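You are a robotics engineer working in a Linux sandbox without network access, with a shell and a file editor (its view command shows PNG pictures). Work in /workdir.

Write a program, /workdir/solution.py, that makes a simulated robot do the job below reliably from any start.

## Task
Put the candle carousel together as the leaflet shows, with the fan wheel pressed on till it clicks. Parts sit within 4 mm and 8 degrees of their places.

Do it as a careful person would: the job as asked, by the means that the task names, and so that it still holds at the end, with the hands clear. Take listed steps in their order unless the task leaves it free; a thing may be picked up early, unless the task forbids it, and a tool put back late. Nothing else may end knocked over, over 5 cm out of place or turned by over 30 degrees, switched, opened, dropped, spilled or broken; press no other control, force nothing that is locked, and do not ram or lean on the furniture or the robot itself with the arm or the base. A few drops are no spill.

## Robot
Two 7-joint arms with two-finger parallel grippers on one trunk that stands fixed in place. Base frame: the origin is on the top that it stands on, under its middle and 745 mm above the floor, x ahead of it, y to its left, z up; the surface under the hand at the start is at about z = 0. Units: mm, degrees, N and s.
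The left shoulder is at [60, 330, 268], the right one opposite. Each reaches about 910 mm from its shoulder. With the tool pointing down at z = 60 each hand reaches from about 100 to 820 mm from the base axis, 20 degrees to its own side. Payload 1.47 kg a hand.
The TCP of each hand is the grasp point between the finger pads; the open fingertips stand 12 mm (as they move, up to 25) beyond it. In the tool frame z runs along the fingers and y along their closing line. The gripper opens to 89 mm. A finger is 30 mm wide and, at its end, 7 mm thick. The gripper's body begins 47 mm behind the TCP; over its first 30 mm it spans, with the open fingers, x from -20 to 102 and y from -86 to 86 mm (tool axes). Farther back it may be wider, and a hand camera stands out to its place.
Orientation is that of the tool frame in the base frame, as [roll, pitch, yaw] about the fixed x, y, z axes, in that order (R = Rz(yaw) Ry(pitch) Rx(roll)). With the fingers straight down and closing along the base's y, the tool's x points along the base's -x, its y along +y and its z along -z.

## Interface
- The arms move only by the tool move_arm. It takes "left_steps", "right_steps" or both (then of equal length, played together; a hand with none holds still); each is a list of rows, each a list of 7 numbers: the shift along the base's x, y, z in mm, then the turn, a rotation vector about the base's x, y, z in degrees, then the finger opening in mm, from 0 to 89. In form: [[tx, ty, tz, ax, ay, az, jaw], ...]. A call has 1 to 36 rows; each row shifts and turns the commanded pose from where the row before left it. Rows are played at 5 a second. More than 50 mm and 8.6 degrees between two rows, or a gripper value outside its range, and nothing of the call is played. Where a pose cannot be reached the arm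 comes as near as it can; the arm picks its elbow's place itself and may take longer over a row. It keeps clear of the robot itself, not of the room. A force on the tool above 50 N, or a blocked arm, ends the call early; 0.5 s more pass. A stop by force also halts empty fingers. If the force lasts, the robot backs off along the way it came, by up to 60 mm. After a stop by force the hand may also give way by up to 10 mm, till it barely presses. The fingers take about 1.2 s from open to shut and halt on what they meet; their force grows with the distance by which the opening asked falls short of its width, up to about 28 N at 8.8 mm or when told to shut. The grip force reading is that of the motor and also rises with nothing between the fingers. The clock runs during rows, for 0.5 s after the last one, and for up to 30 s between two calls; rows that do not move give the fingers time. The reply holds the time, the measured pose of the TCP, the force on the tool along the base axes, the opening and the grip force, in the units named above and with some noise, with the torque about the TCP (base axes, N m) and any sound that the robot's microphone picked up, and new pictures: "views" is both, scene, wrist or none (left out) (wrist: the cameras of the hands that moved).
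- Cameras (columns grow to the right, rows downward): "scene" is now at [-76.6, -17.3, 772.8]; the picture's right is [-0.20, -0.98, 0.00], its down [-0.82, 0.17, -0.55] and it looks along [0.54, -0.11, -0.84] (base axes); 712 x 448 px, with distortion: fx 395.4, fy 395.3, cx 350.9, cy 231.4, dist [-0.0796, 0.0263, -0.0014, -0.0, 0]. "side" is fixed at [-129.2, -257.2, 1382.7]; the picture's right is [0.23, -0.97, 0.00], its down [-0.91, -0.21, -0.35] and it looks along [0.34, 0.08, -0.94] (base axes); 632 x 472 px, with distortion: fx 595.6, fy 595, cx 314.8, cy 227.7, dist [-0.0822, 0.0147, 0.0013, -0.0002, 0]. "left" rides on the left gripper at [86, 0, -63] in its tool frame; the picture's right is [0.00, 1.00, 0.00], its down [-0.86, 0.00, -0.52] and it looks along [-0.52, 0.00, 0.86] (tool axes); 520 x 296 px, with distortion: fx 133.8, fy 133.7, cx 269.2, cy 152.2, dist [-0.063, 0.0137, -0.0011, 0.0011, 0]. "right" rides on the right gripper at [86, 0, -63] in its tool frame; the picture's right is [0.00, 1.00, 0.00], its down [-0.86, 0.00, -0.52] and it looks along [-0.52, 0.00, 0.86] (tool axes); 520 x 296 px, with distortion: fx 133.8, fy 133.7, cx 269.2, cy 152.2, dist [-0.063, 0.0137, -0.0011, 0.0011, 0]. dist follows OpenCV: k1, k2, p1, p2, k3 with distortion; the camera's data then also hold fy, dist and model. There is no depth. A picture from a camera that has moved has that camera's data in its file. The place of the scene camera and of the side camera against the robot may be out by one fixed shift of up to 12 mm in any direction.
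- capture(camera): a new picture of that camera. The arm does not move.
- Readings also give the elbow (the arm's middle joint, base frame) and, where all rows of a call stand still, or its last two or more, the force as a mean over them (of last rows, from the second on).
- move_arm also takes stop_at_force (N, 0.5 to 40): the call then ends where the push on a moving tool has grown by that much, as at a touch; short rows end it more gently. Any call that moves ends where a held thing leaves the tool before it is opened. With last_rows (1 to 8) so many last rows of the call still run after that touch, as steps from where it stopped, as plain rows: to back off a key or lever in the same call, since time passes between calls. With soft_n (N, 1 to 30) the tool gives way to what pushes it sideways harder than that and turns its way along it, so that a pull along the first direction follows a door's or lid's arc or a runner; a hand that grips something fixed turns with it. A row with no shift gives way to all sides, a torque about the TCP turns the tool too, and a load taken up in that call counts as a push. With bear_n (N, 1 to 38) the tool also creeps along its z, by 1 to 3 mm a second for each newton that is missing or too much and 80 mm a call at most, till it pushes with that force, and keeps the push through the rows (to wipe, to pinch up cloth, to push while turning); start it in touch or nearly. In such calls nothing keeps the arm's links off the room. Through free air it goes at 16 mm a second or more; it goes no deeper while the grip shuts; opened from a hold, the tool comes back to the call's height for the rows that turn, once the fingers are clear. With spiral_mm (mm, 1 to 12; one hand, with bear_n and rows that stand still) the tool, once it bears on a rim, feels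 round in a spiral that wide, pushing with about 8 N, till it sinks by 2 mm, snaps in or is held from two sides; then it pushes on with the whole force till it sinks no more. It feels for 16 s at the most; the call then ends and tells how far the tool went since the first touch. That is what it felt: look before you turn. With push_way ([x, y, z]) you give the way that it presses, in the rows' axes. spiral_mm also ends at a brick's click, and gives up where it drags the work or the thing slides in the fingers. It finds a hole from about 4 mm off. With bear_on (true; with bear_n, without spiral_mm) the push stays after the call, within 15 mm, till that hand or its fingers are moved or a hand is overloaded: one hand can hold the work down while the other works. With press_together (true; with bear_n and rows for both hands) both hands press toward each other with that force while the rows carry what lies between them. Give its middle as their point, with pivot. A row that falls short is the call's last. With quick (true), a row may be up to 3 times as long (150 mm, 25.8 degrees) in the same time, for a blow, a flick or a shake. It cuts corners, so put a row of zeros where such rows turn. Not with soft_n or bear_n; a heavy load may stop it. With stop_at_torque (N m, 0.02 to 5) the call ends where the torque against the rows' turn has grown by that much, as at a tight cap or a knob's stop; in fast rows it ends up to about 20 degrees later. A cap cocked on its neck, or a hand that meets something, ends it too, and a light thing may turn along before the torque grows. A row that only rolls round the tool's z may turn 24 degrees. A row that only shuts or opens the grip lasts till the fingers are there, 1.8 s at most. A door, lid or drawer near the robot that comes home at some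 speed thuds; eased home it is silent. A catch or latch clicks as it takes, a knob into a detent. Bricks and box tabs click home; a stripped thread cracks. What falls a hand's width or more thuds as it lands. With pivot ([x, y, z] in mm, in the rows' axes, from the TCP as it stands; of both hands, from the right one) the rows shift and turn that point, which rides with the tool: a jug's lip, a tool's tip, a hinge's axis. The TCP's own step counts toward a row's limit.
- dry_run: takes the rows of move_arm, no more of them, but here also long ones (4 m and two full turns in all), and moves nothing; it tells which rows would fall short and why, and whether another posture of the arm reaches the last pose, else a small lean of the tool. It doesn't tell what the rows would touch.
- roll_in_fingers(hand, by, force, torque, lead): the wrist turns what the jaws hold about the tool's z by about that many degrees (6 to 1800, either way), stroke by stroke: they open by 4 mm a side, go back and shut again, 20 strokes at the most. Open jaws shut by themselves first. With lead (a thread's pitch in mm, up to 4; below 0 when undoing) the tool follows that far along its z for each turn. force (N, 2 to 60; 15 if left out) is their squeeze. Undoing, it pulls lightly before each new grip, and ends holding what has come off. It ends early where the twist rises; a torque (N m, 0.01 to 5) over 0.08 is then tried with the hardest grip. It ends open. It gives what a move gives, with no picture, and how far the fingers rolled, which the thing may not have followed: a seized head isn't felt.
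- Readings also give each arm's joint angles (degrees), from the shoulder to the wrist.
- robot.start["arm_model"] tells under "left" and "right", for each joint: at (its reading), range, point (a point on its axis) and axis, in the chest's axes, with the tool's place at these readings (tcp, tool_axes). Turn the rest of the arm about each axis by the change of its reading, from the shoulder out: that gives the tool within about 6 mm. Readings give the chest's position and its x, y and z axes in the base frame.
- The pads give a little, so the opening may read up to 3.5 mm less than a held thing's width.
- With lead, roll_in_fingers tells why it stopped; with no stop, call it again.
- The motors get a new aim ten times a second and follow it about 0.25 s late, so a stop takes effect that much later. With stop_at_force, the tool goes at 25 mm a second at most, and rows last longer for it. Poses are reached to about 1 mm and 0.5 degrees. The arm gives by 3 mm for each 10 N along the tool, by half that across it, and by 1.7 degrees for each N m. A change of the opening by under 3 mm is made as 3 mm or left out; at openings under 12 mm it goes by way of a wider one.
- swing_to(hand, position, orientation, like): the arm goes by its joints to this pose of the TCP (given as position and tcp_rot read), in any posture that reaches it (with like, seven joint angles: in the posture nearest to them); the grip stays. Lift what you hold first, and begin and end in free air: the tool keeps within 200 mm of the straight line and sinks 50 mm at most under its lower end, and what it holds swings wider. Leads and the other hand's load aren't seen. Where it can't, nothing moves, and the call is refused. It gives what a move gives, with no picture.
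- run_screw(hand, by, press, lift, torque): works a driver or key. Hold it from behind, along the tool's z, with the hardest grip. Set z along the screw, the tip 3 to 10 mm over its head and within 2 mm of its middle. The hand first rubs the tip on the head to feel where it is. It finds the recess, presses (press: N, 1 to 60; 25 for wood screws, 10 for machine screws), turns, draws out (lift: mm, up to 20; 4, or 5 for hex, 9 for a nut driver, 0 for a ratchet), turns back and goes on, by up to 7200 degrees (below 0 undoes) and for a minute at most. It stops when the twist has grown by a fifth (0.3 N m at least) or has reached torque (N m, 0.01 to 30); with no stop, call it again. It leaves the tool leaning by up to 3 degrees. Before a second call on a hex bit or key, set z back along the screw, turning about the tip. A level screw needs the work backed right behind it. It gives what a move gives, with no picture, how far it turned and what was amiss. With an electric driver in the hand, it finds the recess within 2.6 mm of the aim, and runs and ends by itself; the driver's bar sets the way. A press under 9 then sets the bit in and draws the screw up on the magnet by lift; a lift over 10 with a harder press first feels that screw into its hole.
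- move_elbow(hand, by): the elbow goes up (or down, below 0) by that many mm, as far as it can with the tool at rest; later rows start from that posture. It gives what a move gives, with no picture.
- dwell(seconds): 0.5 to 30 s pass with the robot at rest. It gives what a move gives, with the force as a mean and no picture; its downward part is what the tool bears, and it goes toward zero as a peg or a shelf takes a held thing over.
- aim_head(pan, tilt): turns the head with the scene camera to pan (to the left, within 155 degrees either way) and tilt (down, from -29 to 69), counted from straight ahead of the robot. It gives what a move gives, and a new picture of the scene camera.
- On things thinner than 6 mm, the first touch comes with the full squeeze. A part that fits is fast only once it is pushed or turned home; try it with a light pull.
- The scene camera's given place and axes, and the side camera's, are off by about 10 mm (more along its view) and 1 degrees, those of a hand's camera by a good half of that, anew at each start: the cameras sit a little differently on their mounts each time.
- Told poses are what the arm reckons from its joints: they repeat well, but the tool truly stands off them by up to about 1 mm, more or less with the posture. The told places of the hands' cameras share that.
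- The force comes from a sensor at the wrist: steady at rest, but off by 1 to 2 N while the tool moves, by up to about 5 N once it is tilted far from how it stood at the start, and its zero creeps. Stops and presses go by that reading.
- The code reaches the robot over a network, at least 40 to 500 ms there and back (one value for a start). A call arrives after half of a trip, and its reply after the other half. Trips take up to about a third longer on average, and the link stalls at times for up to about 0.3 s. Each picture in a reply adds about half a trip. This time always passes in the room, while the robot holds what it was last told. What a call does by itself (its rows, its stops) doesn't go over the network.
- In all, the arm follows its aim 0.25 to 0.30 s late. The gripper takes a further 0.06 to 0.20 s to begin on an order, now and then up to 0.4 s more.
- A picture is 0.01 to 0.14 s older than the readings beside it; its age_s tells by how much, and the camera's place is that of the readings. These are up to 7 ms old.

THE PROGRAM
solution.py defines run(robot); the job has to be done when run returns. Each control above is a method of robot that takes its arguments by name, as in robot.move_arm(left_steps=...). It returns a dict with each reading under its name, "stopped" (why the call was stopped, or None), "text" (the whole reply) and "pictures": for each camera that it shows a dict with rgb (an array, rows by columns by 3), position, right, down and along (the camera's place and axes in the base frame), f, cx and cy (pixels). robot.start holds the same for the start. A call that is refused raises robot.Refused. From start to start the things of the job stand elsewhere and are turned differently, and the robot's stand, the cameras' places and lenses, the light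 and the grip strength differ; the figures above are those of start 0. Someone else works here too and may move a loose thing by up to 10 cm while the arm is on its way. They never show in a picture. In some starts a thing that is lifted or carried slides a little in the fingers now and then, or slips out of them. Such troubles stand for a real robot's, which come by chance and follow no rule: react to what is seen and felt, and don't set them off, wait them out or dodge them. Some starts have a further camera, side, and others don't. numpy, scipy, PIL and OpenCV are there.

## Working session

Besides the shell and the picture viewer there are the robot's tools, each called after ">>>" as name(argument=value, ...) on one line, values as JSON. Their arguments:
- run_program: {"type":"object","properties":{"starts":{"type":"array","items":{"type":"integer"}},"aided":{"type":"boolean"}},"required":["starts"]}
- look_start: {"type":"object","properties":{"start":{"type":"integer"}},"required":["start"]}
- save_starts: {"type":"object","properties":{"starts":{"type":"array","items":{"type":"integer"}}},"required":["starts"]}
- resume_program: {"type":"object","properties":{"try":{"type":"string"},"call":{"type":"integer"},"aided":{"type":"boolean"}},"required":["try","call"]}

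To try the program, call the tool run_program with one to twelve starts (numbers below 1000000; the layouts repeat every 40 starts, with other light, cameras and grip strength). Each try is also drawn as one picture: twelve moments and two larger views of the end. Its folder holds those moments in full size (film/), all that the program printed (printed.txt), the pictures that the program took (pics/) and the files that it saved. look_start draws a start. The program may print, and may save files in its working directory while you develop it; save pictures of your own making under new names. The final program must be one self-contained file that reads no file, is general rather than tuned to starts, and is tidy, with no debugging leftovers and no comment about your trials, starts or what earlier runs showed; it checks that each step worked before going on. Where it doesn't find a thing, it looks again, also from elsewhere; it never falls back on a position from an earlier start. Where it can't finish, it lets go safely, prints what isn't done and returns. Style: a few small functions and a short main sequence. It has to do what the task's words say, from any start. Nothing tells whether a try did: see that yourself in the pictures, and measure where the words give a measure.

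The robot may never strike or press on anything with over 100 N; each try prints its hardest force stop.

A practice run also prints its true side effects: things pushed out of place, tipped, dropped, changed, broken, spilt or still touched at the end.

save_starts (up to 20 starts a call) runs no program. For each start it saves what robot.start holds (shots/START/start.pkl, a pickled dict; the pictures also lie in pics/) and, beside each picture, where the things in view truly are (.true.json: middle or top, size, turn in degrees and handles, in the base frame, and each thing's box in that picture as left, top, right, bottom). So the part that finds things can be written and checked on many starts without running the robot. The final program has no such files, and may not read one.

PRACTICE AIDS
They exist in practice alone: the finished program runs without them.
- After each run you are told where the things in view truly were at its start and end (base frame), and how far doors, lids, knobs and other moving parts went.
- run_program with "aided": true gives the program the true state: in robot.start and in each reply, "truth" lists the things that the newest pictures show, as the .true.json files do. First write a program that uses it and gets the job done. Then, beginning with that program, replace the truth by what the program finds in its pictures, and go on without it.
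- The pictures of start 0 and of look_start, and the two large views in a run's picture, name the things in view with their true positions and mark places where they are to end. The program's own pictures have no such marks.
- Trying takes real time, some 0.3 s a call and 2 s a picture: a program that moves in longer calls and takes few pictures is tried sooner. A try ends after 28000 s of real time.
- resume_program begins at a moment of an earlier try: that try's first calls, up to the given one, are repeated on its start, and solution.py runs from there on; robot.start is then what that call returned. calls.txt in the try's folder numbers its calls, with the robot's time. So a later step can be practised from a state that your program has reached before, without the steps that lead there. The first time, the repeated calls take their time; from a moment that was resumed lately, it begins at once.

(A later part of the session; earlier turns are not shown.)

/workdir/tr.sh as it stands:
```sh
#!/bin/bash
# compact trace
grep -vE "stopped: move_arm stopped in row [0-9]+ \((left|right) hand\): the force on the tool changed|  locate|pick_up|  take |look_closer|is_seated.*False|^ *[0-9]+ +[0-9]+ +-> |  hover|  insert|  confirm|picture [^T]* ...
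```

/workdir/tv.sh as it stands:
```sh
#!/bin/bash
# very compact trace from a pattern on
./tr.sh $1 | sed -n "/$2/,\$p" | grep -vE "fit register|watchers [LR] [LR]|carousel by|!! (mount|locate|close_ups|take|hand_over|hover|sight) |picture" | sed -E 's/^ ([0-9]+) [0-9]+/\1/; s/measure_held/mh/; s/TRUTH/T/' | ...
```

>>> run_program(starts=[200,201,202,203,204,205,206,207,208,209], aided=false)

```text
start 200: the program ran to its end; ended at 1894 s after 964 calls; force stops 0; side effects: none; picture: runs/036_start200/film.png
truly, at the start (base frame, mm): carousel base middle [324.0, -53.0, 9.0], turned -88.0 degrees; red turntable middle [470.0, 130.0, 87.0], turned -90.0 degrees; wooden fir middle [259.0, 93.0, 31.0], turned -85.0 degrees; wooden snowman middle [365.0, 319.0, 28.0], turned -110.0 degrees; wooden bell middle [254.0, 138.0, 25.0], turned -90.0 degrees; turned post middle [500.0, 225.0, 71.0], turned -90.0 degrees; red candle middle [368.0, 105.0, 41.0], turned -90.0 degrees; turned post middle [470.0, 280.0, 71.0], turned -90.0 degrees; red candle middle [368.0, 165.0, 41.0], turned -90.0 degrees; turned post middle [435.0, 225.0, 71.0], turned -90.0 degrees; red candle middle [368.0, 225.0, 41.0], turned -90.0 degrees; green crown piece middle [340.0, -242.0, 31.0], turned -29.0 degrees; fan vane middle [397.0, -528.0, 9.0], turned -81.0 degrees; fan vane middle [340.0, -391.0, 29.0], turned 91.0 degrees; fan vane middle [384.0, -390.0, 29.0], turned 91.0 degrees; fan vane middle [608.0, -436.0, 9.0], turned -36.0 degrees
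truly, at the end (base frame, mm): carousel base middle [324.0, -53.0, 9.0], turned -88.0 degrees; red turntable middle [324.0, -54.0, 84.0], turned -85.0 degrees; wooden fir middle [342.0, -79.0, 56.0], turned 33.0 degrees; wooden snowman middle [337.0, -26.0, 53.0], turned -140.0 degrees; wooden bell middle [293.0, -56.0, 49.0], turned 152.0 degrees; turned post middle [290.0, 1.0, 68.0], turned -164.0 degrees; red candle middle [368.0, -124.0, 41.0], turned -97.0 degrees; turned post middle [294.0, -110.0, 68.0], turned -177.0 degrees; red candle middle [363.0, 19.0, 41.0], turned -92.0 degrees; turned post middle [388.0, -51.0, 68.0], turned -147.0 degrees; red candle middle [240.0, -56.0, 41.0], turned 133.0 degrees; green crown piece middle [317.0, -41.0, 123.0], turned 32.0 degrees; fan vane middle [570.0, -396.0, 13.0], turned 10.0 degrees; fan vane middle [326.0, -121.0, 181.0], turned -89.0 degrees; fan vane middle [266.0, -89.0, 181.0], turned -149.0 degrees; fan vane middle [322.0, 14.0, 181.0], turned 92.0 degrees
Trouble: the vane slipped out
Trouble: the vane slipped out
Trouble: the vane slipped out
Trouble: there is no room to grip the vane
Trouble: the vane is upside down
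Trouble: the other hand cannot take the vane
Trouble: there is no room to grip the vane
Trouble: there is no room to grip the vane
Trouble: there is no room to grip the vane
Trouble: there is no room to grip the vane
Trouble: there is no room to grip the vane
Trouble: there is no room to grip the vane
Trouble: there is no room to grip the vane
Trouble: there is no room to grip the vane
Trouble: there is no room to grip the vane
Trouble: there is no room to grip the vane
Trouble: there is no room to grip the vane
Trouble: there is no room to grip the vane
Trouble: there is no room to grip the vane
Trouble: there is no room to grip the vane
Trouble: there is no room to grip the vane
Trouble: there is no room to grip the vane
Trouble: there is no room to grip the vane
Not done: vane, finial
calls 964 pics 206 real 1270 cpu 194 built 17

start 201: the program ran to its end; ended at 1681 s after 888 calls; force stops 0; side effects: none; picture: runs/036_start201/film.png
truly, at the start (base frame, mm): carousel base middle [270.0, -97.0, 9.0], turned -88.0 degrees; red turntable middle [558.0, 190.0, 80.0], turned -94.0 degrees; wooden fir middle [156.0, 83.0, 10.0], turned 99.0 degrees; wooden snowman middle [463.0, -26.0, 28.0], turned -64.0 degrees; wooden bell middle [302.0, 292.0, 25.0], turned -58.0 degrees; turned post middle [450.0, 175.0, 71.0], turned -90.0 degrees; red candle middle [318.0, 55.0, 41.0], turned -90.0 degrees; turned post middle [420.0, 230.0, 71.0], turned -90.0 degrees; red candle middle [318.0, 115.0, 41.0], turned -90.0 degrees; turned post middle [385.0, 175.0, 71.0], turned -90.0 degrees; red candle middle [318.0, 175.0, 41.0], turned -90.0 degrees; green crown piece middle [297.0, -303.0, 31.0], turned -30.0 degrees; fan vane middle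 [175.0, -493.0, 9.0], turned -85.0 degrees; fan vane middle [294.0, -452.0, 29.0], turned 90.0 degrees; fan vane middle [338.0, -452.0, 29.0], turned 90.0 degrees; fan vane middle [583.0, -485.0, 9.0], turned 6.0 degrees
truly, at the end (base frame, mm): carousel base middle [270.0, -97.0, 9.0], turned -88.0 degrees; red turntable middle [270.0, -97.0, 84.0], turned 151.0 degrees; wooden fir middle [286.0, -123.0, 56.0], turned 59.0 degrees; wooden snowman middle [285.0, -70.0, 53.0], turned -120.0 degrees; wooden bell middle [239.0, -97.0, 49.0], turned 132.0 degrees; turned post middle [240.0, -153.0, 68.0], turned -127.0 degrees; red candle middle [314.0, -167.0, 41.0], turned -98.0 degrees; turned post middle [235.0, -42.0, 68.0], turned 118.0 degrees; red candle middle [309.0, -23.0, 41.0], turned -88.0 degrees; turned post middle [334.0, -94.0, 68.0], turned -141.0 degrees; red candle middle [187.0, -100.0, 41.0], turned 136.0 degrees; green crown piece middle [284.0, -96.0, 123.0], turned -88.0 degrees; fan vane middle [267.0, -28.0, 181.0], turned 93.0 degrees; fan vane middle [213.0, -133.0, 181.0], turned -147.0 degrees; fan vane middle [274.0, -165.0, 181.0], turned -87.0 degrees; fan vane middle [327.0, -60.0, 181.0], turned 33.0 degrees
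The carousel is complete.
calls 888 pics 176 real 1106 cpu 131 built 19

start 202: the program ran to its end; ended at 2040 s after 931 calls; force stops 0; side effects: none; picture: runs/036_start202/film.png
truly, at the start (base frame, mm): carousel base middle [326.0, -55.0, 9.0], turned -95.0 degrees; red turntable middle [392.0, 127.0, 87.0], turned -92.0 degrees; wooden fir middle [278.0, 379.0, 11.0], turned 31.0 degrees; wooden snowman middle [494.0, -10.0, 28.0], turned -105.0 degrees; wooden bell middle [467.0, 347.0, 25.0], turned 13.0 degrees; turned post middle [425.0, 221.0, 71.0], turned -92.0 degrees; red candle middle [289.0, 105.0, 41.0], turned -92.0 degrees; turned post middle [396.0, 277.0, 71.0], turned -92.0 degrees; red candle middle [291.0, 165.0, 41.0], turned -92.0 degrees; turned post middle [360.0, 223.0, 71.0], turned -92.0 degrees; red candle middle [293.0, 225.0, 41.0], turned -92.0 degrees; green crown piece middle [347.0, -253.0, 31.0], turned -30.0 degrees; fan vane middle [221.0, -434.0, 11.0], turned -78.0 degrees; fan vane middle [323.0, -525.0, 9.0], turned -133.0 degrees; fan vane middle [441.0, -520.0, 9.0], turned -24.0 degrees; fan vane middle [432.0, -402.0, 29.0], turned 90.0 degrees
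truly, at the end (base frame, mm): carousel base middle [326.0, -55.0, 9.0], turned -95.0 degrees; red turntable middle [327.0, -55.0, 84.0], turned -92.0 degrees; wooden fir middle [341.0, -82.0, 56.0], turned 58.0 degrees; wooden snowman middle [343.0, -29.0, 53.0], turned 12.0 degrees; wooden bell middle [296.0, -54.0, 49.0], turned -152.0 degrees; turned post middle [290.0, -107.0, 68.0], turned -140.0 degrees; red candle middle [374.0, 13.0, 41.0], turned -101.0 degrees; turned post middle [299.0, 3.0, 68.0], turned -38.0 degrees; red candle middle [361.0, -131.0, 41.0], turned -117.0 degrees; turned post middle [390.0, -61.0, 68.0], turned -145.0 degrees; red candle middle [243.0, -48.0, 41.0], turned 132.0 degrees; green crown piece middle [321.0, -43.0, 123.0], turned 25.0 degrees; fan vane middle [271.0, -16.0, 181.0], turned 145.0 degrees; fan vane middle [333.0, 12.0, 181.0], turned 85.0 degrees; fan vane middle [382.0, -94.0, 181.0], turned -35.0 degrees; fan vane middle [265.0, -83.0, 181.0], turned -155.0 degrees
Trouble: the other hand cannot take the snowman
The carousel is complete.
calls 931 pics 179 real 1321 cpu 136 built 19

start 203: the program ran to its end; ended at 1761 s after 838 calls; force stops 0; side effects: none; picture: runs/036_start203/film.png
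truly, at the start (base frame, mm): carousel base middle [325.0, -46.0, 9.0], turned -88.0 degrees; red turntable middle [470.0, 130.0, 87.0], turned -90.0 degrees; wooden fir middle [240.0, 108.0, 31.0], turned 169.0 degrees; wooden snowman middle [459.0, 357.0, 28.0], turned -36.0 degrees; wooden bell middle [301.0, 324.0, 25.0], turned 162.0 degrees; turned post middle [500.0, 225.0, 71.0], turned -90.0 degrees; red candle middle [368.0, 105.0, 41.0], turned -90.0 degrees; turned post middle [470.0, 280.0, 71.0], turned -90.0 degrees; red candle middle [368.0, 165.0, 41.0], turned -90.0 degrees; turned post middle [435.0, 225.0, 71.0], turned -90.0 degrees; red candle middle [368.0, 225.0, 41.0], turned -90.0 degrees; green crown piece middle [330.0, -237.0, 31.0], turned -31.0 degrees; fan vane middle [225.0, -376.0, 10.0], turned -174.0 degrees; fan vane middle [354.0, -503.0, 9.0], turned 5.0 degrees; fan vane middle [368.0, -387.0, 29.0], turned 89.0 degrees; fan vane middle [412.0, -388.0, 29.0], turned 89.0 degrees
truly, at the end (base frame, mm): carousel base middle [325.0, -46.0, 9.0], turned -88.0 degrees; red turntable middle [326.0, -46.0, 84.0], turned -89.0 degrees; wooden fir middle [341.0, -73.0, 56.0], turned -151.0 degrees; wooden snowman middle [341.0, -19.0, 53.0], turned -11.0 degrees; wooden bell middle [295.0, -47.0, 49.0], turned -84.0 degrees; turned post middle [295.0, -102.0, 68.0], turned -145.0 degrees; red candle middle [365.0, 27.0, 41.0], turned -89.0 degrees; turned post middle [292.0, 8.0, 68.0], turned -42.0 degrees; red candle middle [369.0, -117.0, 41.0], turned -98.0 degrees; turned post middle [389.0, -45.0, 68.0], turned -138.0 degrees; red candle middle [242.0, -49.0, 41.0], turned 144.0 degrees; green crown piece middle [318.0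, -35.0, 123.0], turned 32.0 degrees; fan vane middle [385.0, -80.0, 181.0], turned -30.0 degrees; fan vane middle [383.0, -11.0, 181.0], turned 31.0 degrees; fan vane middle [268.0, -82.0, 181.0], turned -149.0 degrees; fan vane middle [327.0, -114.0, 181.0], turned -89.0 degrees
Trouble: the other hand cannot take the vane
The carousel is complete.
calls 838 pics 181 real 1181 cpu 137 built 19

start 204: the program ran to its end; ended at 1896 s after 851 calls; force stops 0; side effects: none; picture: runs/036_start204/film.png
truly, at the start (base frame, mm): carousel base middle [356.0, -69.0, 9.0], turned -178.0 degrees; red turntable middle [470.0, 130.0, 87.0], turned -90.0 degrees; wooden fir middle [555.0, 284.0, 31.0], turned 128.0 degrees; wooden snowman middle [251.0, 173.0, 28.0], turned 91.0 degrees; wooden bell middle [516.0, 43.0, 25.0], turned -8.0 degrees; turned post middle [500.0, 225.0, 71.0], turned -90.0 degrees; red candle middle [368.0, 105.0, 41.0], turned -90.0 degrees; turned post middle [470.0, 280.0, 71.0], turned -90.0 degrees; red candle middle [368.0, 165.0, 41.0], turned -90.0 degrees; turned post middle [435.0, 225.0, 71.0], turned -90.0 degrees; red candle middle [368.0, 225.0, 41.0], turned -90.0 degrees; green crown piece middle [347.0, -253.0, 31.0], turned -30.0 degrees; fan vane middle [251.0, -468.0, 11.0], turned 76.0 degrees; fan vane middle [344.0, -402.0, 29.0], turned 90.0 degrees; fan vane middle [225.0, -246.0, 9.0], turned 79.0 degrees; fan vane middle [376.0, -489.0, 9.0], turned 174.0 degrees
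truly, at the end (base frame, mm): carousel base middle [356.0, -69.0, 9.0], turned -178.0 degrees; red turntable middle [356.0, -69.0, 84.0], turned -60.0 degrees; wooden fir middle [383.0, -84.0, 56.0], turned 106.0 degrees; wooden snowman middle [356.0, -38.0, 53.0], turned 97.0 degrees; wooden bell middle [329.0, -84.0, 49.0], turned -29.0 degrees; turned post middle [410.0, -35.0, 68.0], turned -47.0 degrees; red candle middle [429.0, -107.0, 41.0], turned -69.0 degrees; turned post middle [299.0, -39.0, 68.0], turned 121.0 degrees; red candle middle [353.0, 14.0, 41.0], turned -67.0 degrees; turned post middle [358.0, -133.0, 68.0], turned -171.0 degrees; red candle middle [286.0, -113.0, 41.0], turned 140.0 degrees; green crown piece middle [344.0, -62.0, 123.0], turned 62.0 degrees; fan vane middle [392.0, -126.0, 181.0], turned -58.0 degrees; fan vane middle [288.0, -71.0, 181.0], turned -178.0 degrees; fan vane middle [324.0, -129.0, 181.0], turned -118.0 degrees; fan vane middle [388.0, -9.0, 181.0], turned 62.0 degrees
Trouble: the other hand cannot take the vane
The carousel is complete.
calls 851 pics 171 real 1226 cpu 128 built 19

start 205: the program ran to its end; ended at 1532 s after 813 calls; force stops 0; side effects: none; picture: runs/036_start205/film.png
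truly, at the start (base frame, mm): carousel base middle [318.0, -107.0, 9.0], turned -93.0 degrees; red turntable middle [189.0, 111.0, 77.0], turned -1.0 degrees; wooden fir middle [352.0, 296.0, 31.0], turned 152.0 degrees; wooden snowman middle [546.0, 249.0, 11.0], turned -58.0 degrees; wooden bell middle [401.0, 282.0, 25.0], turned -44.0 degrees; turned post middle [450.0, 175.0, 71.0], turned -90.0 degrees; red candle middle [318.0, 55.0, 41.0], turned -90.0 degrees; turned post middle [420.0, 230.0, 71.0], turned -90.0 degrees; red candle middle [318.0, 115.0, 41.0], turned -90.0 degrees; turned post middle [385.0, 175.0, 71.0], turned -90.0 degrees; red candle middle [318.0, 175.0, 41.0], turned -90.0 degrees; green crown piece middle [297.0, -303.0, 31.0], turned -30.0 degrees; fan vane middle [250.0, -452.0, 29.0], turned 90.0 degrees; fan vane middle [172.0, -451.0, 9.0], turned 76.0 degrees; fan vane middle [333.0, -474.0, 30.0], turned -74.0 degrees; fan vane middle [228.0, -569.0, 9.0], turned -47.0 degrees
truly, at the end (base frame, mm): carousel base middle [318.0, -107.0, 9.0], turned -93.0 degrees; red turntable middle [318.0, -107.0, 84.0], turned 30.0 degrees; wooden fir middle [333.0, -134.0, 56.0], turned 71.0 degrees; wooden snowman middle [334.0, -80.0, 53.0], turned 162.0 degrees; wooden bell middle [287.0, -107.0, 49.0], turned 97.0 degrees; turned post middle [283.0, -161.0, 68.0], turned -153.0 degrees; red candle middle [363.0, -38.0, 41.0], turned -101.0 degrees; turned post middle [288.0, -50.0, 68.0], turned 7.0 degrees; red candle middle [356.0, -181.0, 41.0], turned -103.0 degrees; turned post middle [382.0, -111.0, 68.0], turned -151.0 degrees; red candle middle [235.0, -103.0, 41.0], turned 136.0 degrees; green crown piece middle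 [311.0, -95.0, 123.0], turned 27.0 degrees; fan vane middle [257.0, -137.0, 181.0], turned -154.0 degrees; fan vane middle [323.0, -39.0, 181.0], turned 86.0 degrees; fan vane middle [261.0, -70.0, 181.0], turned 147.0 degrees; fan vane middle [374.0, -145.0, 181.0], turned -34.0 degrees
Trouble: the fingers missed the crown: they stood at 38 mm
The carousel is complete.
calls 813 pics 167 real 1028 cpu 118 built 19

start 206: the program ran to its end; ended at 1594 s after 813 calls; force stops 0; side effects: none; picture: runs/036_start206/film.png
truly, at the start (base frame, mm): carousel base middle [299.0, -57.0, 9.0], turned 87.0 degrees; red turntable middle [470.0, 130.0, 87.0], turned -90.0 degrees; wooden fir middle [451.0, 42.0, 31.0], turned 45.0 degrees; wooden snowman middle [247.0, 179.0, 28.0], turned -49.0 degrees; wooden bell middle [453.0, 376.0, 25.0], turned -31.0 degrees; turned post middle [500.0, 225.0, 71.0], turned -90.0 degrees; red candle middle [368.0, 105.0, 41.0], turned -90.0 degrees; turned post middle [470.0, 280.0, 71.0], turned -90.0 degrees; red candle middle [368.0, 165.0, 41.0], turned -90.0 degrees; turned post middle [435.0, 225.0, 71.0], turned -90.0 degrees; red candle middle [368.0, 225.0, 41.0], turned -90.0 degrees; green crown piece middle [347.0, -253.0, 31.0], turned -30.0 degrees; fan vane middle [452.0, -515.0, 9.0], turned 174.0 degrees; fan vane middle [213.0, -441.0, 9.0], turned 108.0 degrees; fan vane middle [388.0, -402.0, 29.0], turned 90.0 degrees; fan vane middle [432.0, -402.0, 29.0], turned 90.0 degrees
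truly, at the end (base frame, mm): carousel base middle [299.0, -57.0, 9.0], turned 87.0 degrees; red turntable middle [299.0, -57.0, 84.0], turned -155.0 degrees; wooden fir middle [330.0, -60.0, 56.0], turned 161.0 degrees; wooden snowman middle [286.0, -29.0, 53.0], turned 26.0 degrees; wooden bell middle [282.0, -82.0, 49.0], turned -145.0 degrees; turned post middle [334.0, -4.0, 68.0], turned -21.0 degrees; red candle middle [382.0, -62.0, 41.0], turned -159.0 degrees; turned post middle [235.0, -53.0, 68.0], turned 123.0 degrees; red candle middle [261.0, 17.0, 41.0], turned -42.0 degrees; turned post middle [328.0, -114.0, 68.0], turned -179.0 degrees; red candle middle [253.0, -127.0, 41.0], turned 177.0 degrees; green crown piece middle [285.0, -57.0, 123.0], turned 87.0 degrees; fan vane middle [360.0, -27.0, 181.0], turned 26.0 degrees; fan vane middle [243.0, -19.0, 181.0], turned 146.0 degrees; fan vane middle [238.0, -87.0, 181.0], turned -154.0 degrees; fan vane middle [294.0, -125.0, 181.0], turned -94.0 degrees
Trouble: no free way for the left hand
The carousel is complete.
calls 813 pics 164 real 1098 cpu 119 built 19

start 207: the program ran to its end; ended at 1555 s after 822 calls; force stops 0; side effects: none; picture: runs/036_start207/film.png
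truly, at the start (base frame, mm): carousel base middle [298.0, -98.0, 9.0], turned -91.0 degrees; red turntable middle [420.0, 80.0, 87.0], turned -90.0 degrees; wooden fir middle [164.0, 2.0, 31.0], turned -103.0 degrees; wooden snowman middle [212.0, 111.0, 28.0], turned 31.0 degrees; wooden bell middle [403.0, 307.0, 25.0], turned 178.0 degrees; turned post middle [450.0, 175.0, 71.0], turned -90.0 degrees; red candle middle [318.0, 55.0, 41.0], turned -90.0 degrees; turned post middle [420.0, 230.0, 71.0], turned -90.0 degrees; red candle middle [318.0, 115.0, 41.0], turned -90.0 degrees; turned post middle [385.0, 175.0, 71.0], turned -90.0 degrees; red candle middle [318.0, 175.0, 41.0], turned -90.0 degrees; green crown piece middle [285.0, -302.0, 31.0], turned -30.0 degrees; fan vane middle [176.0, -534.0, 11.0], turned -15.0 degrees; fan vane middle [310.0, -579.0, 9.0], turned -74.0 degrees; fan vane middle [326.0, -452.0, 29.0], turned 90.0 degrees; fan vane middle [559.0, -437.0, 9.0], turned 44.0 degrees
truly, at the end (base frame, mm): carousel base middle [298.0, -98.0, 9.0], turned -91.0 degrees; red turntable middle [298.0, -98.0, 84.0], turned -90.0 degrees; wooden fir middle [314.0, -125.0, 56.0], turned -95.0 degrees; wooden snowman middle [313.0, -72.0, 53.0], turned -92.0 degrees; wooden bell middle [268.0, -98.0, 49.0], turned -13.0 degrees; turned post middle [362.0, -99.0, 68.0], turned -79.0 degrees; red candle middle [338.0, -171.0, 41.0], turned -92.0 degrees; turned post middle [267.0, -43.0, 68.0], turned 14.0 degrees; red candle middle [341.0, -27.0, 41.0], turned -95.0 degrees; turned post middle [265.0, -153.0, 68.0], turned 169.0 degrees; red candle middle [215.0, -97.0, 41.0], turned 135.0 degrees; green crown piece middle [312.0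, -99.0, 123.0], turned -91.0 degrees; fan vane middle [240.0, -63.0, 181.0], turned 149.0 degrees; fan vane middle [358.0, -65.0, 181.0], turned 29.0 degrees; fan vane middle [239.0, -131.0, 181.0], turned -151.0 degrees; fan vane middle [300.0, -30.0, 181.0], turned 89.0 degrees
The carousel is complete.
calls 822 pics 168 real 1109 cpu 122 built 19

start 208: the program ran to its end; ended at 1460 s after 778 calls; force stops 0; side effects: none; picture: runs/036_start208/film.png
truly, at the start (base frame, mm): carousel base middle [295.0, -110.0, 9.0], turned -90.0 degrees; red turntable middle [404.0, 85.0, 87.0], turned -90.0 degrees; wooden fir middle [426.0, -36.0, 31.0], turned 95.0 degrees; wooden snowman middle [243.0, 310.0, 28.0], turned -110.0 degrees; wooden bell middle [329.0, 302.0, 25.0], turned 163.0 degrees; turned post middle [433.0, 180.0, 71.0], turned -90.0 degrees; red candle middle [302.0, 60.0, 41.0], turned -90.0 degrees; turned post middle [403.0, 235.0, 71.0], turned -90.0 degrees; red candle middle [302.0, 120.0, 41.0], turned -90.0 degrees; turned post middle [368.0, 180.0, 71.0], turned -90.0 degrees; red candle middle [301.0, 180.0, 41.0], turned -90.0 degrees; green crown piece middle [267.0, -290.0, 31.0], turned -31.0 degrees; fan vane middle [161.0, -435.0, 15.0], turned -7.0 degrees; fan vane middle [346.0, -578.0, 9.0], turned -113.0 degrees; fan vane middle [306.0, -439.0, 29.0], turned 89.0 degrees; fan vane middle [350.0, -440.0, 29.0], turned 89.0 degrees
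truly, at the end (base frame, mm): carousel base middle [295.0, -110.0, 9.0], turned -90.0 degrees; red turntable middle [295.0, -110.0, 84.0], turned -90.0 degrees; wooden fir middle [311.0, -137.0, 56.0], turned 157.0 degrees; wooden snowman middle [311.0, -84.0, 53.0], turned -79.0 degrees; wooden bell middle [264.0, -110.0, 49.0], turned -29.0 degrees; turned post middle [359.0, -110.0, 68.0], turned -78.0 degrees; red candle middle [337.0, -182.0, 41.0], turned -103.0 degrees; turned post middle [263.0, -55.0, 68.0], turned 73.0 degrees; red candle middle [337.0, -38.0, 41.0], turned -85.0 degrees; turned post middle [263.0, -166.0, 68.0], turned 159.0 degrees; red candle middle [212.0, -110.0, 41.0], turned 130.0 degrees; green crown piece middle [309.0, -111.0, 123.0], turned -90.0 degrees; fan vane middle [295.0, -42.0, 181.0], turned 91.0 degrees; fan vane middle [355.0, -144.0, 181.0], turned -29.0 degrees; fan vane middle [236.0, -145.0, 181.0], turned -149.0 degrees; fan vane middle [296.0, -179.0, 181.0], turned -90.0 degrees
The carousel is complete.
calls 778 pics 164 real 1013 cpu 113 built 19

start 209: the program ran to its end; ended at 1519 s after 757 calls; force stops 0; side effects: none; picture: runs/036_start209/film.png
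truly, at the start (base frame, mm): carousel base middle [281.0, -63.0, 9.0], turned -94.0 degrees; red turntable middle [525.0, 260.0, 80.0], turned -166.0 degrees; wooden fir middle [202.0, 345.0, 31.0], turned -77.0 degrees; wooden snowman middle [143.0, 133.0, 28.0], turned 92.0 degrees; wooden bell middle [124.0, 176.0, 25.0], turned 86.0 degrees; turned post middle [400.0, 225.0, 71.0], turned -90.0 degrees; red candle middle [268.0, 105.0, 41.0], turned -90.0 degrees; turned post middle [370.0, 280.0, 71.0], turned -90.0 degrees; red candle middle [268.0, 165.0, 41.0], turned -90.0 degrees; turned post middle [335.0, 225.0, 71.0], turned -90.0 degrees; red candle middle [268.0, 225.0, 41.0], turned -90.0 degrees; green crown piece middle [247.0, -253.0, 31.0], turned -30.0 degrees; fan vane middle [200.0, -402.0, 29.0], turned 90.0 degrees; fan vane middle [128.0, -459.0, 9.0], turned 79.0 degrees; fan vane middle [288.0, -402.0, 29.0], turned 90.0 degrees; fan vane middle [285.0, -528.0, 9.0], turned -118.0 degrees
truly, at the end (base frame, mm): carousel base middle [281.0, -63.0, 9.0], turned -94.0 degrees; red turntable middle [281.0, -63.0, 84.0], turned 146.0 degrees; wooden fir middle [295.0, -91.0, 56.0], turned -154.0 degrees; wooden snowman middle [299.0, -38.0, 53.0], turned 114.0 degrees; wooden bell middle [251.0, -61.0, 49.0], turned -17.0 degrees; turned post middle [245.0, -116.0, 68.0], turned -152.0 degrees; red candle middle [317.0, -138.0, 41.0], turned -108.0 degrees; turned post middle [253.0, -5.0, 68.0], turned -38.0 degrees; red candle middle [328.0, 6.0, 41.0], turned -113.0 degrees; turned post middle [345.0, -68.0, 68.0], turned -170.0 degrees; red candle middle [198.0, -57.0, 41.0], turned 126.0 degrees; green crown piece middle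 [295.0, -64.0, 123.0], turned -94.0 degrees; fan vane middle [276.0, -131.0, 181.0], turned -95.0 degrees; fan vane middle [287.0, 4.0, 181.0], turned 85.0 degrees; fan vane middle [220.0, -92.0, 181.0], turned -155.0 degrees; fan vane middle [337.0, -101.0, 181.0], turned -35.0 degrees
Trouble: no free way for the left hand
The carousel is complete.
calls 757 pics 160 real 1037 cpu 112 built 19
```

```bash
cd /workdir; grep -l leant runs/036_*/trace.txt; ./tv.sh 036_start200 "mount vane" | head -190
```

```text
507 mount vane
513 seen vane[384.6 -437.9 17.4 0. 0. 91. ] s0.87
513 plan -> cost 5.5 w10 tip[22. 0. 12.5] z[0. 0. -1.] lean 0 R
517 fit take [0.5 0.2 0. 0. 0. 0.5] 0.70
520 hold R w10.1 [0.2 0.5 0. 0. 0. 0.5] 
528 hold R w10.1 [-0.3 0.4 0.1 0. 0.1 0.1] 
mh-> 528 feel_peg R [307.1 -63.9 168. 0. 0. -148.1]
1.37 537 seen vane[306.4 -64.1 168.5 0. 0. -148.8] s0.52
537 SEATED
537 mount vane
545 seen vane[340.4 -438.9 17.1 0. 0. 90.9] s0.86
545 plan -> cost 6.1 w10 tip[22. 0. 12.5] z[0. 0. -1.] lean 0 R
549 fit take [0.6 0.6 0. 0. 0. 0.4] 0.73
552 hold R w10.1 [-0.6 0.6 0. 0. 0. 0.4] 
561 hold R w10.1 [0.3 0.4 0. 0. 0.2 0.1] 
mh-> 561 feel_peg R [325. -73.3 168. 0. 0. -88.1]
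0.78 570 seen vane[324.9 -74.6 168.3 0. 0. -89.2] s0.65
570 SEATED
570 mount vane
580 seen vane[516.8 -436.3 17.7 0. 0. 91. ] s0.84
580 plan -> cost 5.0 w10 tip[22. 0. 12.5] z[0. 0. -1.] lean 0 R
585 fit take [0.2 0. 0. 0. 0. 0.4] 0.71
588 hold R w10.1 [0. 0.2 0. 0. 0. 0.4] 
596 hold R w10.1 [-1.2 0.1 0.9 0. 0.1 0. ] 
mh-> 596 feel_peg R [306.4 -44.1 168. 0. 0. 151.9]
0.50 605 seen vane[306.8 -43.9 168.1 0. 0. 151.2] s0.58
605 SEATED
605 mount vane
615 seen vane[221.1 -396.5 3.2 -75.2 -4. -117.4] s0.65
615 plan -> cost 11.1 w2 tip[87.2 -3.2 14.1] z[-0.5 0.8 0.4] lean 33 R
620 fit take [0.9 1.8 0. 0. 0. 0.5] 0.53
623 hold R w1.5 [-2.4 0.4 0.1 -21. 0.3 11.7] 
624 hand_over R vane
625 stopped: move_arm stopped in row 4 (right hand): the held thing left the tool; the commanded pose is now the measured one
625 !! travel the vane slipped out
625 mount vane
634 seen vane[561.9 -417.3 3.8 -76.6 -4.2 -35.7] s0.77
634 plan -> cost 6.0 w2 tip[85. -2.6 14.5] z[0. 0.9 0.5] lean 32 R
639 fit take [-0.3 0.6 0. 0. 0. 0.1] 0.44
642 hold R w1.5 [-0.5 0.5 0.4 -12. 0.1 0.1] 
643 hand_over R vane
652 hold R w1.5 [0.3 0. 2. 0. 1.8 0.2] 
mh-> 652 fit take [-0. 0.3 0.2 0.5 0.5 0.6] 0.43
655 hold L w10.1 [-0.1 0.7 0.8 0.7 0.3 0.6] 
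666 hold L w10.1 [-0.7 0. -1.1 0. 0.1 0.1] 
mh-> 666 feel_peg L [323.8 -33.4 168. 0. 0. 91.8]
1.05 675 seen vane[323.4 -32.9 168.1 0. 0. 91.3] s0.64
675 SEATED
675 mount vane
686 seen vane[378. -482.3 4. -77.2 -3.8 -81.2] s0.80
686 plan -> cost 7.4 w2 tip[85. -2.6 14.5] z[0. 0.9 0.5] lean 43 R
692 fit take [-0.2 0.6 0. 0. 0. 0.1] 0.55
695 hold R w1.5 [-0.6 0.1 0.1 0. 0.1 0. ] 
696 hand_over R vane
697 stopped: move_arm stopped in row 3 (right hand): the held thing left the tool; the commanded pose is now the measured one
697 !! travel the vane slipped out
697 mount vane
703 seen vane[250.9 -406.7 25.1 126.4 -3.8 -120.6] s-1.37
703 find vane vane-> vane[146.8 -427.6 4.5 -74.7 -1.8 -120. ] s0.61
703 seen vane[146.8 -427.6 4.5 -74.7 -1.8 -120. ] s0.61
711 seen vane[144.1 -426.3 2.8 -77. -3.4 -118. ] s0.60
711 plan -> cost 7.8 w2 tip[86. -2.4 14.6] z[-0.3 0.8 0.5] lean 45 R
717 fit take [3.4 0.1 0. 0. 0. 0. ] 0.30
720 hold R w1.5 [-0.9 -2.3 2.4 0. 0. 0. ] 
721 hand_over R vane
725 stopped: swing_to stopped (right hand): the held thing left the tool; the commanded pose is now the measured one
725 heard: thud
725 !! travel the vane slipped out
725 mount vane
733 seen vane[419.8 -409.1 0.8 -75.9 -5.2 -83.4] s-0.74
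733 find vane vane-> vane[445.1 -414.8 1.4 7.8 -1.3 6.1] s0.66
733 seen vane[445.1 -414.8 1.4 7.8 -1.3 6.1] s0.66
742 seen vane[445.1 -414.2 2.3 8.2 0.7 5.9] s0.77
742 !! plan_pick there is no room to grip the vane
742 shove vane[445.1 -414.2 2.3 8.2 0.7 5.9] s0.77
742 mount vane
747 seen vane[362.3 -298.8 0.6 -64.7 -18.6 -48.7] s-0.62
747 find vane vane-> vane[393.2 -348. 0.5 -9.4 0.1 21.3] s0.85
747 seen vane[393.2 -348. 0.5 -9.4 0.1 21.3] s0.85
754 seen vane[392.9 -348.2 0.6 -10. 0.1 21.2] s0.81
754 plan -> cost 7.4 w10 tip[22. 0. 12.5] z[0. 0. -1.] lean 2 R
759 fit take [0.1 0.3 0. 0. 0. 0.3] 0.60
762 hold R w10.1 [0. 0.3 0.1 -12. 0. 0.3] 
769 hold R w10.1 [0. 0.3 1.7 0. 0.4 0. ] 
mh-> 769 feel_peg R [341.8 -62.8 168. 0. 0. -28.1]
772 hold R w10.1 [-0. 0. -5.9 -180. 0.2 0.9] 
772 !! feel_peg the vane is upside down
772 mount vane
772 hand_over R vane
772 put_down R
780 mount vane
788 seen vane[445.2 -414. 1.1 9.4 -1.5 6.1] s0.79
788 !! plan_pick there is no room to grip the vane
788 shove vane[445.2 -414. 1.1 9.4 -1.5 6.1] s0.79
788 mount vane
796 seen vane[288. 403.2 23.2 169.7 0.3 175.4] s0.79
796 plan -> cost 9.4 w10 tip[-10. 0. 22.] z[0. 0. 1.] lean 2 L
800 fit take [-0.6 0.5 0. 0. 0. 0.2] 0.57
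803 hold L w10.1 [-0.7 -1. 0.1 -12. 0. 0.2] 
804 hand_over L vane
816 hold L w10.1 [1.1 0.4 -1.9 0. 0.6 0. ] 
mh-> 816 fit take [-0. 0.3 0. 0.3 0.5 -1.3] 0.48
819 hold R w10.1 [-2.1 0.1 0. -1.3 0.2 0.7] 
831 hold R w10.1 [-0.6 0.4 0.1 0.1 0.7 0. ] 
mh-> 831 feel_peg R [340.9 -43.2 168. 0. 0. 31.8]
9.70 840 hold R w10.1 [-0.1 0.1 0.2 0. 0.2 0. ] 
mh-> 0.56 846 seen vane[342.1 -42.8 168.1 0. 0. 31.5] s0.70
846 SEATED
846 mount vane
855 seen vane[445.7 -414.2 0. 8.2 -2.1 6.2] s0.76
855 !! plan_pick there is no room to grip the vane
855 shove vane[445.7 -414.2 0. 8.2 -2.1 6.2] s0.76
855 mount vane
860 seen vane[446.7 -413.2 -3.7 6.8 -4.4 5.6] s0.71
860 !! plan_pick there is no room to grip the vane
860 shove vane[446.7 -413.2 -3.7 6.8 -4.4 5.6] s0.71
860 mount vane
869 seen vane[444.9 -414.3 1.4 8.2 -1.1 6. ] s0.81
869 !! plan_pick there is no room to grip the vane
869 shove vane[444.9 -414.3 1.4 8.2 -1.1 6. ] s0.81
869 mount vane
874 seen vane[445.6 -414.3 0.2 8.6 -2. 6.2] s0.79
874 !! plan_pick there is no room to grip the vane
874 shove vane[445.6 -414.3 0.2 8.6 -2. 6.2] s0.79
874 mount vane
882 seen vane[445.1 -414.2 0.9 8.6 -1.5 6. ] s0.84
882 !! plan_pick there is no room to grip the vane
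882 shove vane[445.1 -414.2 0.9 8.6 -1.5 6. ] s0.84
882 mount vane
890 seen vane[445.4 -414.5 0.4 8.5 -1.8 6.2] s0.80
890 !! plan_pick there is no room to grip the vane
890 shove vane[445.4 -414.5 0.4 8.5 -1.8 6.2] s0.80
890 mount vane
898 seen vane[445.7 -413.4 0.2 9.2 -2.5 5.7] s0.73
898 !! plan_pick there is no room to grip the vane
898 shove vane[445.7 -413.4 0.2 9.2 -2.5 5.7] s0.73
898 mount vane
906 seen vane[445.8 -413.2 0.5 9.2 -2.6 5.5] s0.78
906 !! plan_pick there is no room to grip the vane
906 shove vane[445.8 -413.2 0.5 9.2 -2.6 5.5] s0.78
906 mount vane
913 seen vane[446. -414.5 0.5 8.2 -1.8 6.3] s0.79
913 !! plan_pick there is no room to grip the vane
913 shove vane[446. -414.5 0.5 8.2 -1.8 6.3] s0.79
913 mount vane
920 seen vane[445.8 -414.2 0.4 8.4 -2. 6.3] s0.80
920 !! plan_pick there is no room to grip the vane
920 shove vane[445.8 -414.2 0.4 8.4 -2. 6.3] s0.80
920 mount vane
925 seen vane[445.7 -414. 0.1 8.4 -2. 6.1] s0.83
925 !! plan_pick there is no room to grip the vane
925 shove vane[445.7 -414. 0.1 8.4 -2. 6.1] s0.83
925 mount vane
933 seen vane[445.2 -414.3 1.3 8.6 -1.4 6.1] s0.83
933 !! plan_pick there is no room to grip the vane
933 shove vane[445.2 -414.3 1.3 8.6 -1.4 6.1] s0.83
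933 mount vane
939 seen vane[446.5 -413.9 -2.7 8.3 -4. 5.8] s0.79
939 !! plan_pick there is no room to grip the vane
939 shove vane[446.5 -413.9 -2.7 8.3 -4. 5.8] s0.79
939 mount vane
946 seen vane[445.2 -413.4 2.2 9.3 -1.3 5.8] s0.79
946 !! plan_pick there is no room to grip the vane
946 shove vane[445.2 -413.4 2.2 9.3 -1.3 5.8] s0.79
946 mount vane
951 seen vane[445.9 -414.1 0.7 8.6 -1.6 6.1] s0.74
951 !! plan_pick there is no room to grip the vane
951 shove vane[445.9 -414.1 0.7 8.6 -1.6 6.1] s0.74
951 mount vane
955 seen vane[445.2 -418.9 32. -171.7 -2.1 6.1] s0.78
955 !! plan_pick there is no room to grip the vane
955 shove vane[445.2 -418.9 32. -171.7 -2.1 6.1] s0.78
```

View /workdir/runs/036_start200/film.png

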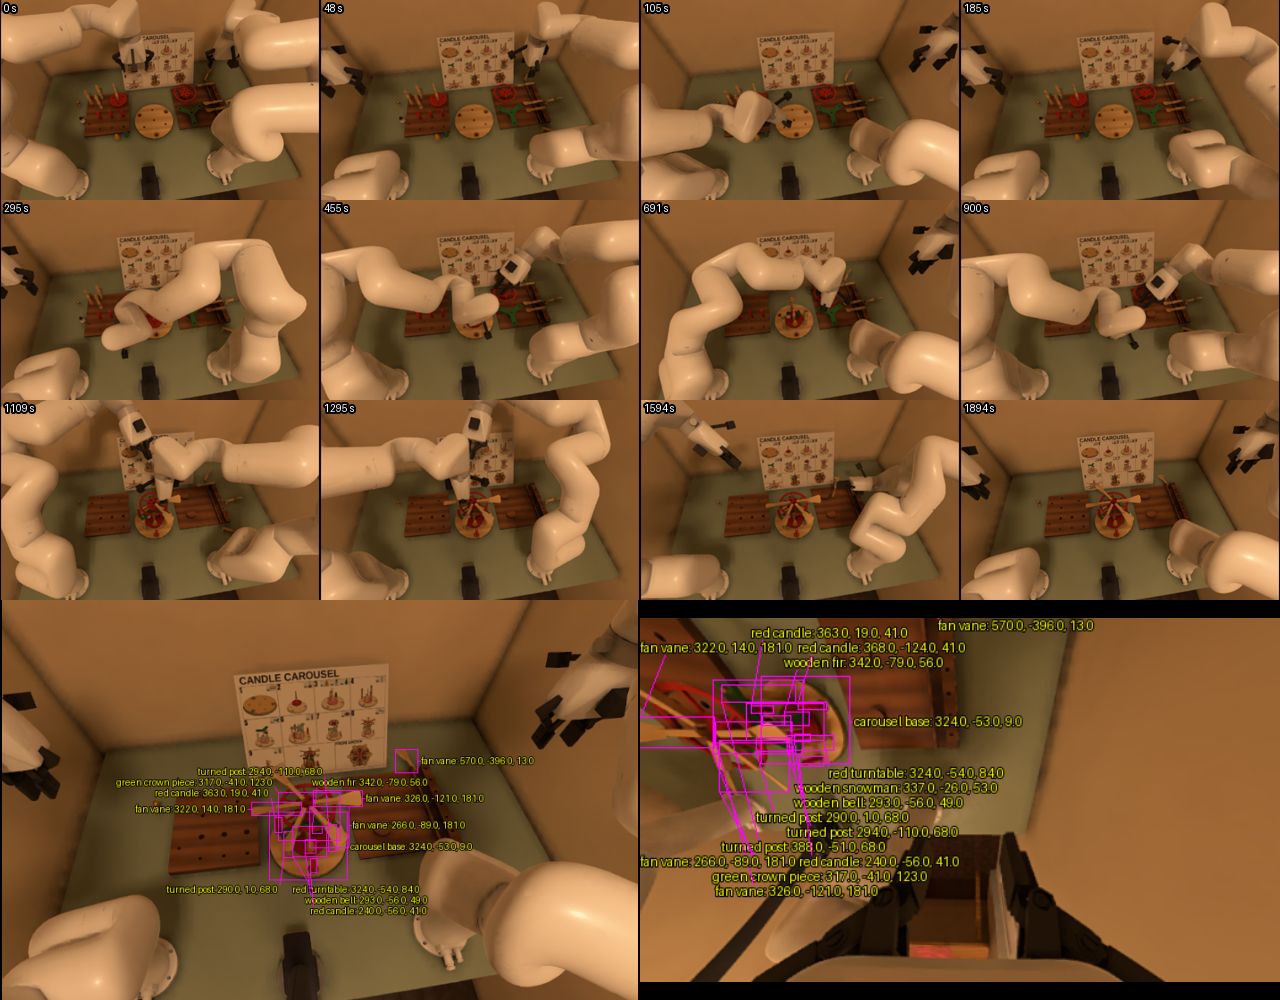

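```bash
cd /workdir; cat gs.py; cat rv.py; for r in 029 030 031 035 036; do grep -H "slipped out" runs/${r}_*/trace.txt | grep -v "!! \(mount\|hand_over\|hover\|pick_up\|take\|insert\)" | cut -c6-120; done; python gs.py 036
```

```text
# outcomes of takes from the table, by pinch
import glob,re,sys,collections
D=collections.defaultdict(list)
for f in sorted(sum((glob.glob(f'runs/{r}_start*/trace.txt') for r in sys.argv[1:]),[])):
    cur=None
    for l in open(f):
        m=re.search(r'plan_pick (\w+)\[(.*?)\] s\S+ \w+ -> cost (\S+) w(\d+) tip\[(.*?)\] z\[(.*?)\] lean (\d+)',l)
        if m: cur=m; call=l.split()[0]; continue
        if cur and (' hold ' in l or '!! take' in l):
            tip=[float(x) for x in cur[5].split()]; p=[float(x) for x in cur[2].split()]
            key=(cur[1],int(cur[4]),'end' if tip[0]<5 and cur[1]=='vane' else '')
            res='ok' if ' hold ' in l else re.sub(r'.*(stood at |is )','',l.strip())[:9]
            D[key].append((res,f.split('/')[1][1:].replace('start',''),call,round(p[3]),[round(x) for x in tip],cur[6],cur[7])); cur=None
for k,v in sorted(D.items()):
    bad=[x for x in v if x[0]!='ok']; print(k,len(v),'missed',len(bad))
    for x in bad[:int(len(sys.argv)<3)*20]: print('     ',*x)
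# offline view of a development run
from fake import *
_src=open('/workdir/src/x_dev.py').read(); exec(_src[_src.index('def snap'):_src.index('class Proxy')])
class Run:
    def __init__(s,name):
        s.name=name; s.n=int(name.split('start')[1]); s.pics={}; s.states=[]; s.calls=[]; f=open(f'/workdir/runs/{name}/data.pkl','rb')
        try:
            while 1:
                r=pickle.load(f)
                if r[0]=='pic': s.pics[r[1]]=r
                elif r[0]=='call': s.calls.append(r)
                else: s.states.append(r)
        except (EOFError,pickle.UnpicklingError): pass
        s.robot=Fake(s.n%40)
    def cell(s,st): c=Cell(s.robot); restore(c,st); return c
    def state(s,call,name=None): return s.cell([r for r in s.states if r[2]==call and name in(None,r[1])][0][4])
    def pic(s,k,cell=None):
        _,_,call,side,d,png,st,truth=s.pics[k]; c=s.cell(st); a=c.arms[side=='right']
        p=Picture(dict(d,rgb=cv2.imdecode(png,1)),a); p.truth=truth; p.n=k
        if cell: p.arm=cell.arms[side=='right']
        return c,p
def draw(c,p,things,size=400,pad=12,box=None,lines=True,gain=None,views=None):
    px=np.concatenate([p.project(placed(t.pose,t.shape.corners))[0] for t in things]) if box is None else np.array(box)
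    lo=np.maximum(px.min(0)-pad,0).astype(int); hi=np.minimum(px.max(0)+pad,p.size).astype(int)
    if (hi-lo).min()<5: return np.zeros((10,10,3),np.uint8)
    sc=size/(hi-lo).max(); im=p.rgb[lo[1]:hi[1],lo[0]:hi[0],::-1].astype(float); gain=gain or 235/np.percentile(im,99.5)
    im=cv2.resize((255*(im*gain/255).clip(0,1)**.8).astype(np.uint8),None,fx=sc,fy=sc,interpolation=cv2.INTER_CUBIC)
    for t in things if lines else ():
        own=[x for x in c.things()+[a.held for a in c.arms if a.held] if x.kind==t.kind and apart(x.pose,t.pose)<15]
        o=c.views([p],t if t in own or not own else own[0])[0].outline(t.shape,t.pose)
        if o is None: continue
        for uv in o[1]: cv2.circle(im,tuple(((uv-lo+.5)*sc-.5).round().astype(int).tolist()),0 if sc<4.5 else 1,(255,255,0),-1)
    im=im[::-1,::-1].copy(); cv2.putText(im,str(p.n),(3,14),0,.5,(255,255,255)); return im
def tile(ims,cols,out='/workdir/v/m.png'):
    h=max(i.shape[0] for i in ims);w=max(i.shape[1] for i in ims)
    rows=-(-len(ims)//cols);M=np.zeros((rows*h,cols*w,3),np.uint8)
    for k,i in enumerate(ims): M[k//cols*h:k//cols*h+i.shape[0],k%cols*w:k%cols*w+i.shape[1]]=i
    cv2.imwrite(out,M)
def plan_view(c,extra=(),scale=.55,arms=True):
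    im=np.full((int(900*scale),int(1500*scale),3),255,np.uint8)
    def px(P): return np.c_[(750-P[:,1])*scale,(800-P[:,0])*scale].astype(int)
    def dots(P,col):
        q=px(P); ok=(q>=0).all(1)&(q[:,0]<im.shape[1])&(q[:,1]<im.shape[0]); im[q[ok,1],q[ok,0]]=col
    cv2.rectangle(im,tuple(px(c.high[None])[0].tolist()),tuple(px(c.low[None])[0].tolist()),(0,0,0))
    for t in c.fixed: dots(t.points(),(170,170,170))
    for t in c.built: dots(t.points(),(0,150,0))
    for t in c.loose: dots(t.points(),(0,0,255))
    for a in c.arms if arms else (): dots(a.body(a.joints),(255,100,0))
    for P in extra: dots(P,(255,0,255))
    return im
029_start14/trace.txt: 769 1164       !! travel the finial slipped out
029_start14/trace.txt: 769 1164       !! put_down the finial slipped out
029_start15/trace.txt: 610  877     !! travel the vane slipped out
030_start69/trace.txt: 640 1071     !! travel the vane slipped out
030_start72/trace.txt:  89  275     !! travel the turntable slipped out
031_start77/trace.txt: 658 1113     !! travel the vane slipped out
031_start79/trace.txt: 588 1044     !! travel the vane slipped out
035_start93/trace.txt: 738 1138     !! travel the vane slipped out
036_start200/trace.txt: 625  828     !! travel the vane slipped out
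036_start200/trace.txt: 697  923     !! travel the vane slipped out
036_start200/trace.txt: 725  959     !! travel the vane slipped out
('bell', 7, '') 1 missed 0
('bell', 19, '') 9 missed 0
('candle', 14, '') 32 missed 0
('crown', 24, '') 11 missed 1
      38 mm 36_205 320 0 [40, 0, -7]  0. -0. -1. 0
('finial', 17, '') 9 missed 0
('fir', 22, '') 8 missed 0
('fir', 26, '') 2 missed 0
('post', 16, '') 1 missed 0
('post', 18, '') 29 missed 0
('snowman', 18, '') 10 missed 0
('snowman', 25, '') 1 missed 0
('turntable', 8, '') 10 missed 0
('vane', 2, '') 26 missed 0
('vane', 10, '') 25 missed 0
('vane', 10, 'end') 4 missed 0
('vane', 12, '') 1 missed 0
('vane', 14, '') 9 missed 0
('wheel', 60, '') 10 missed 0
```

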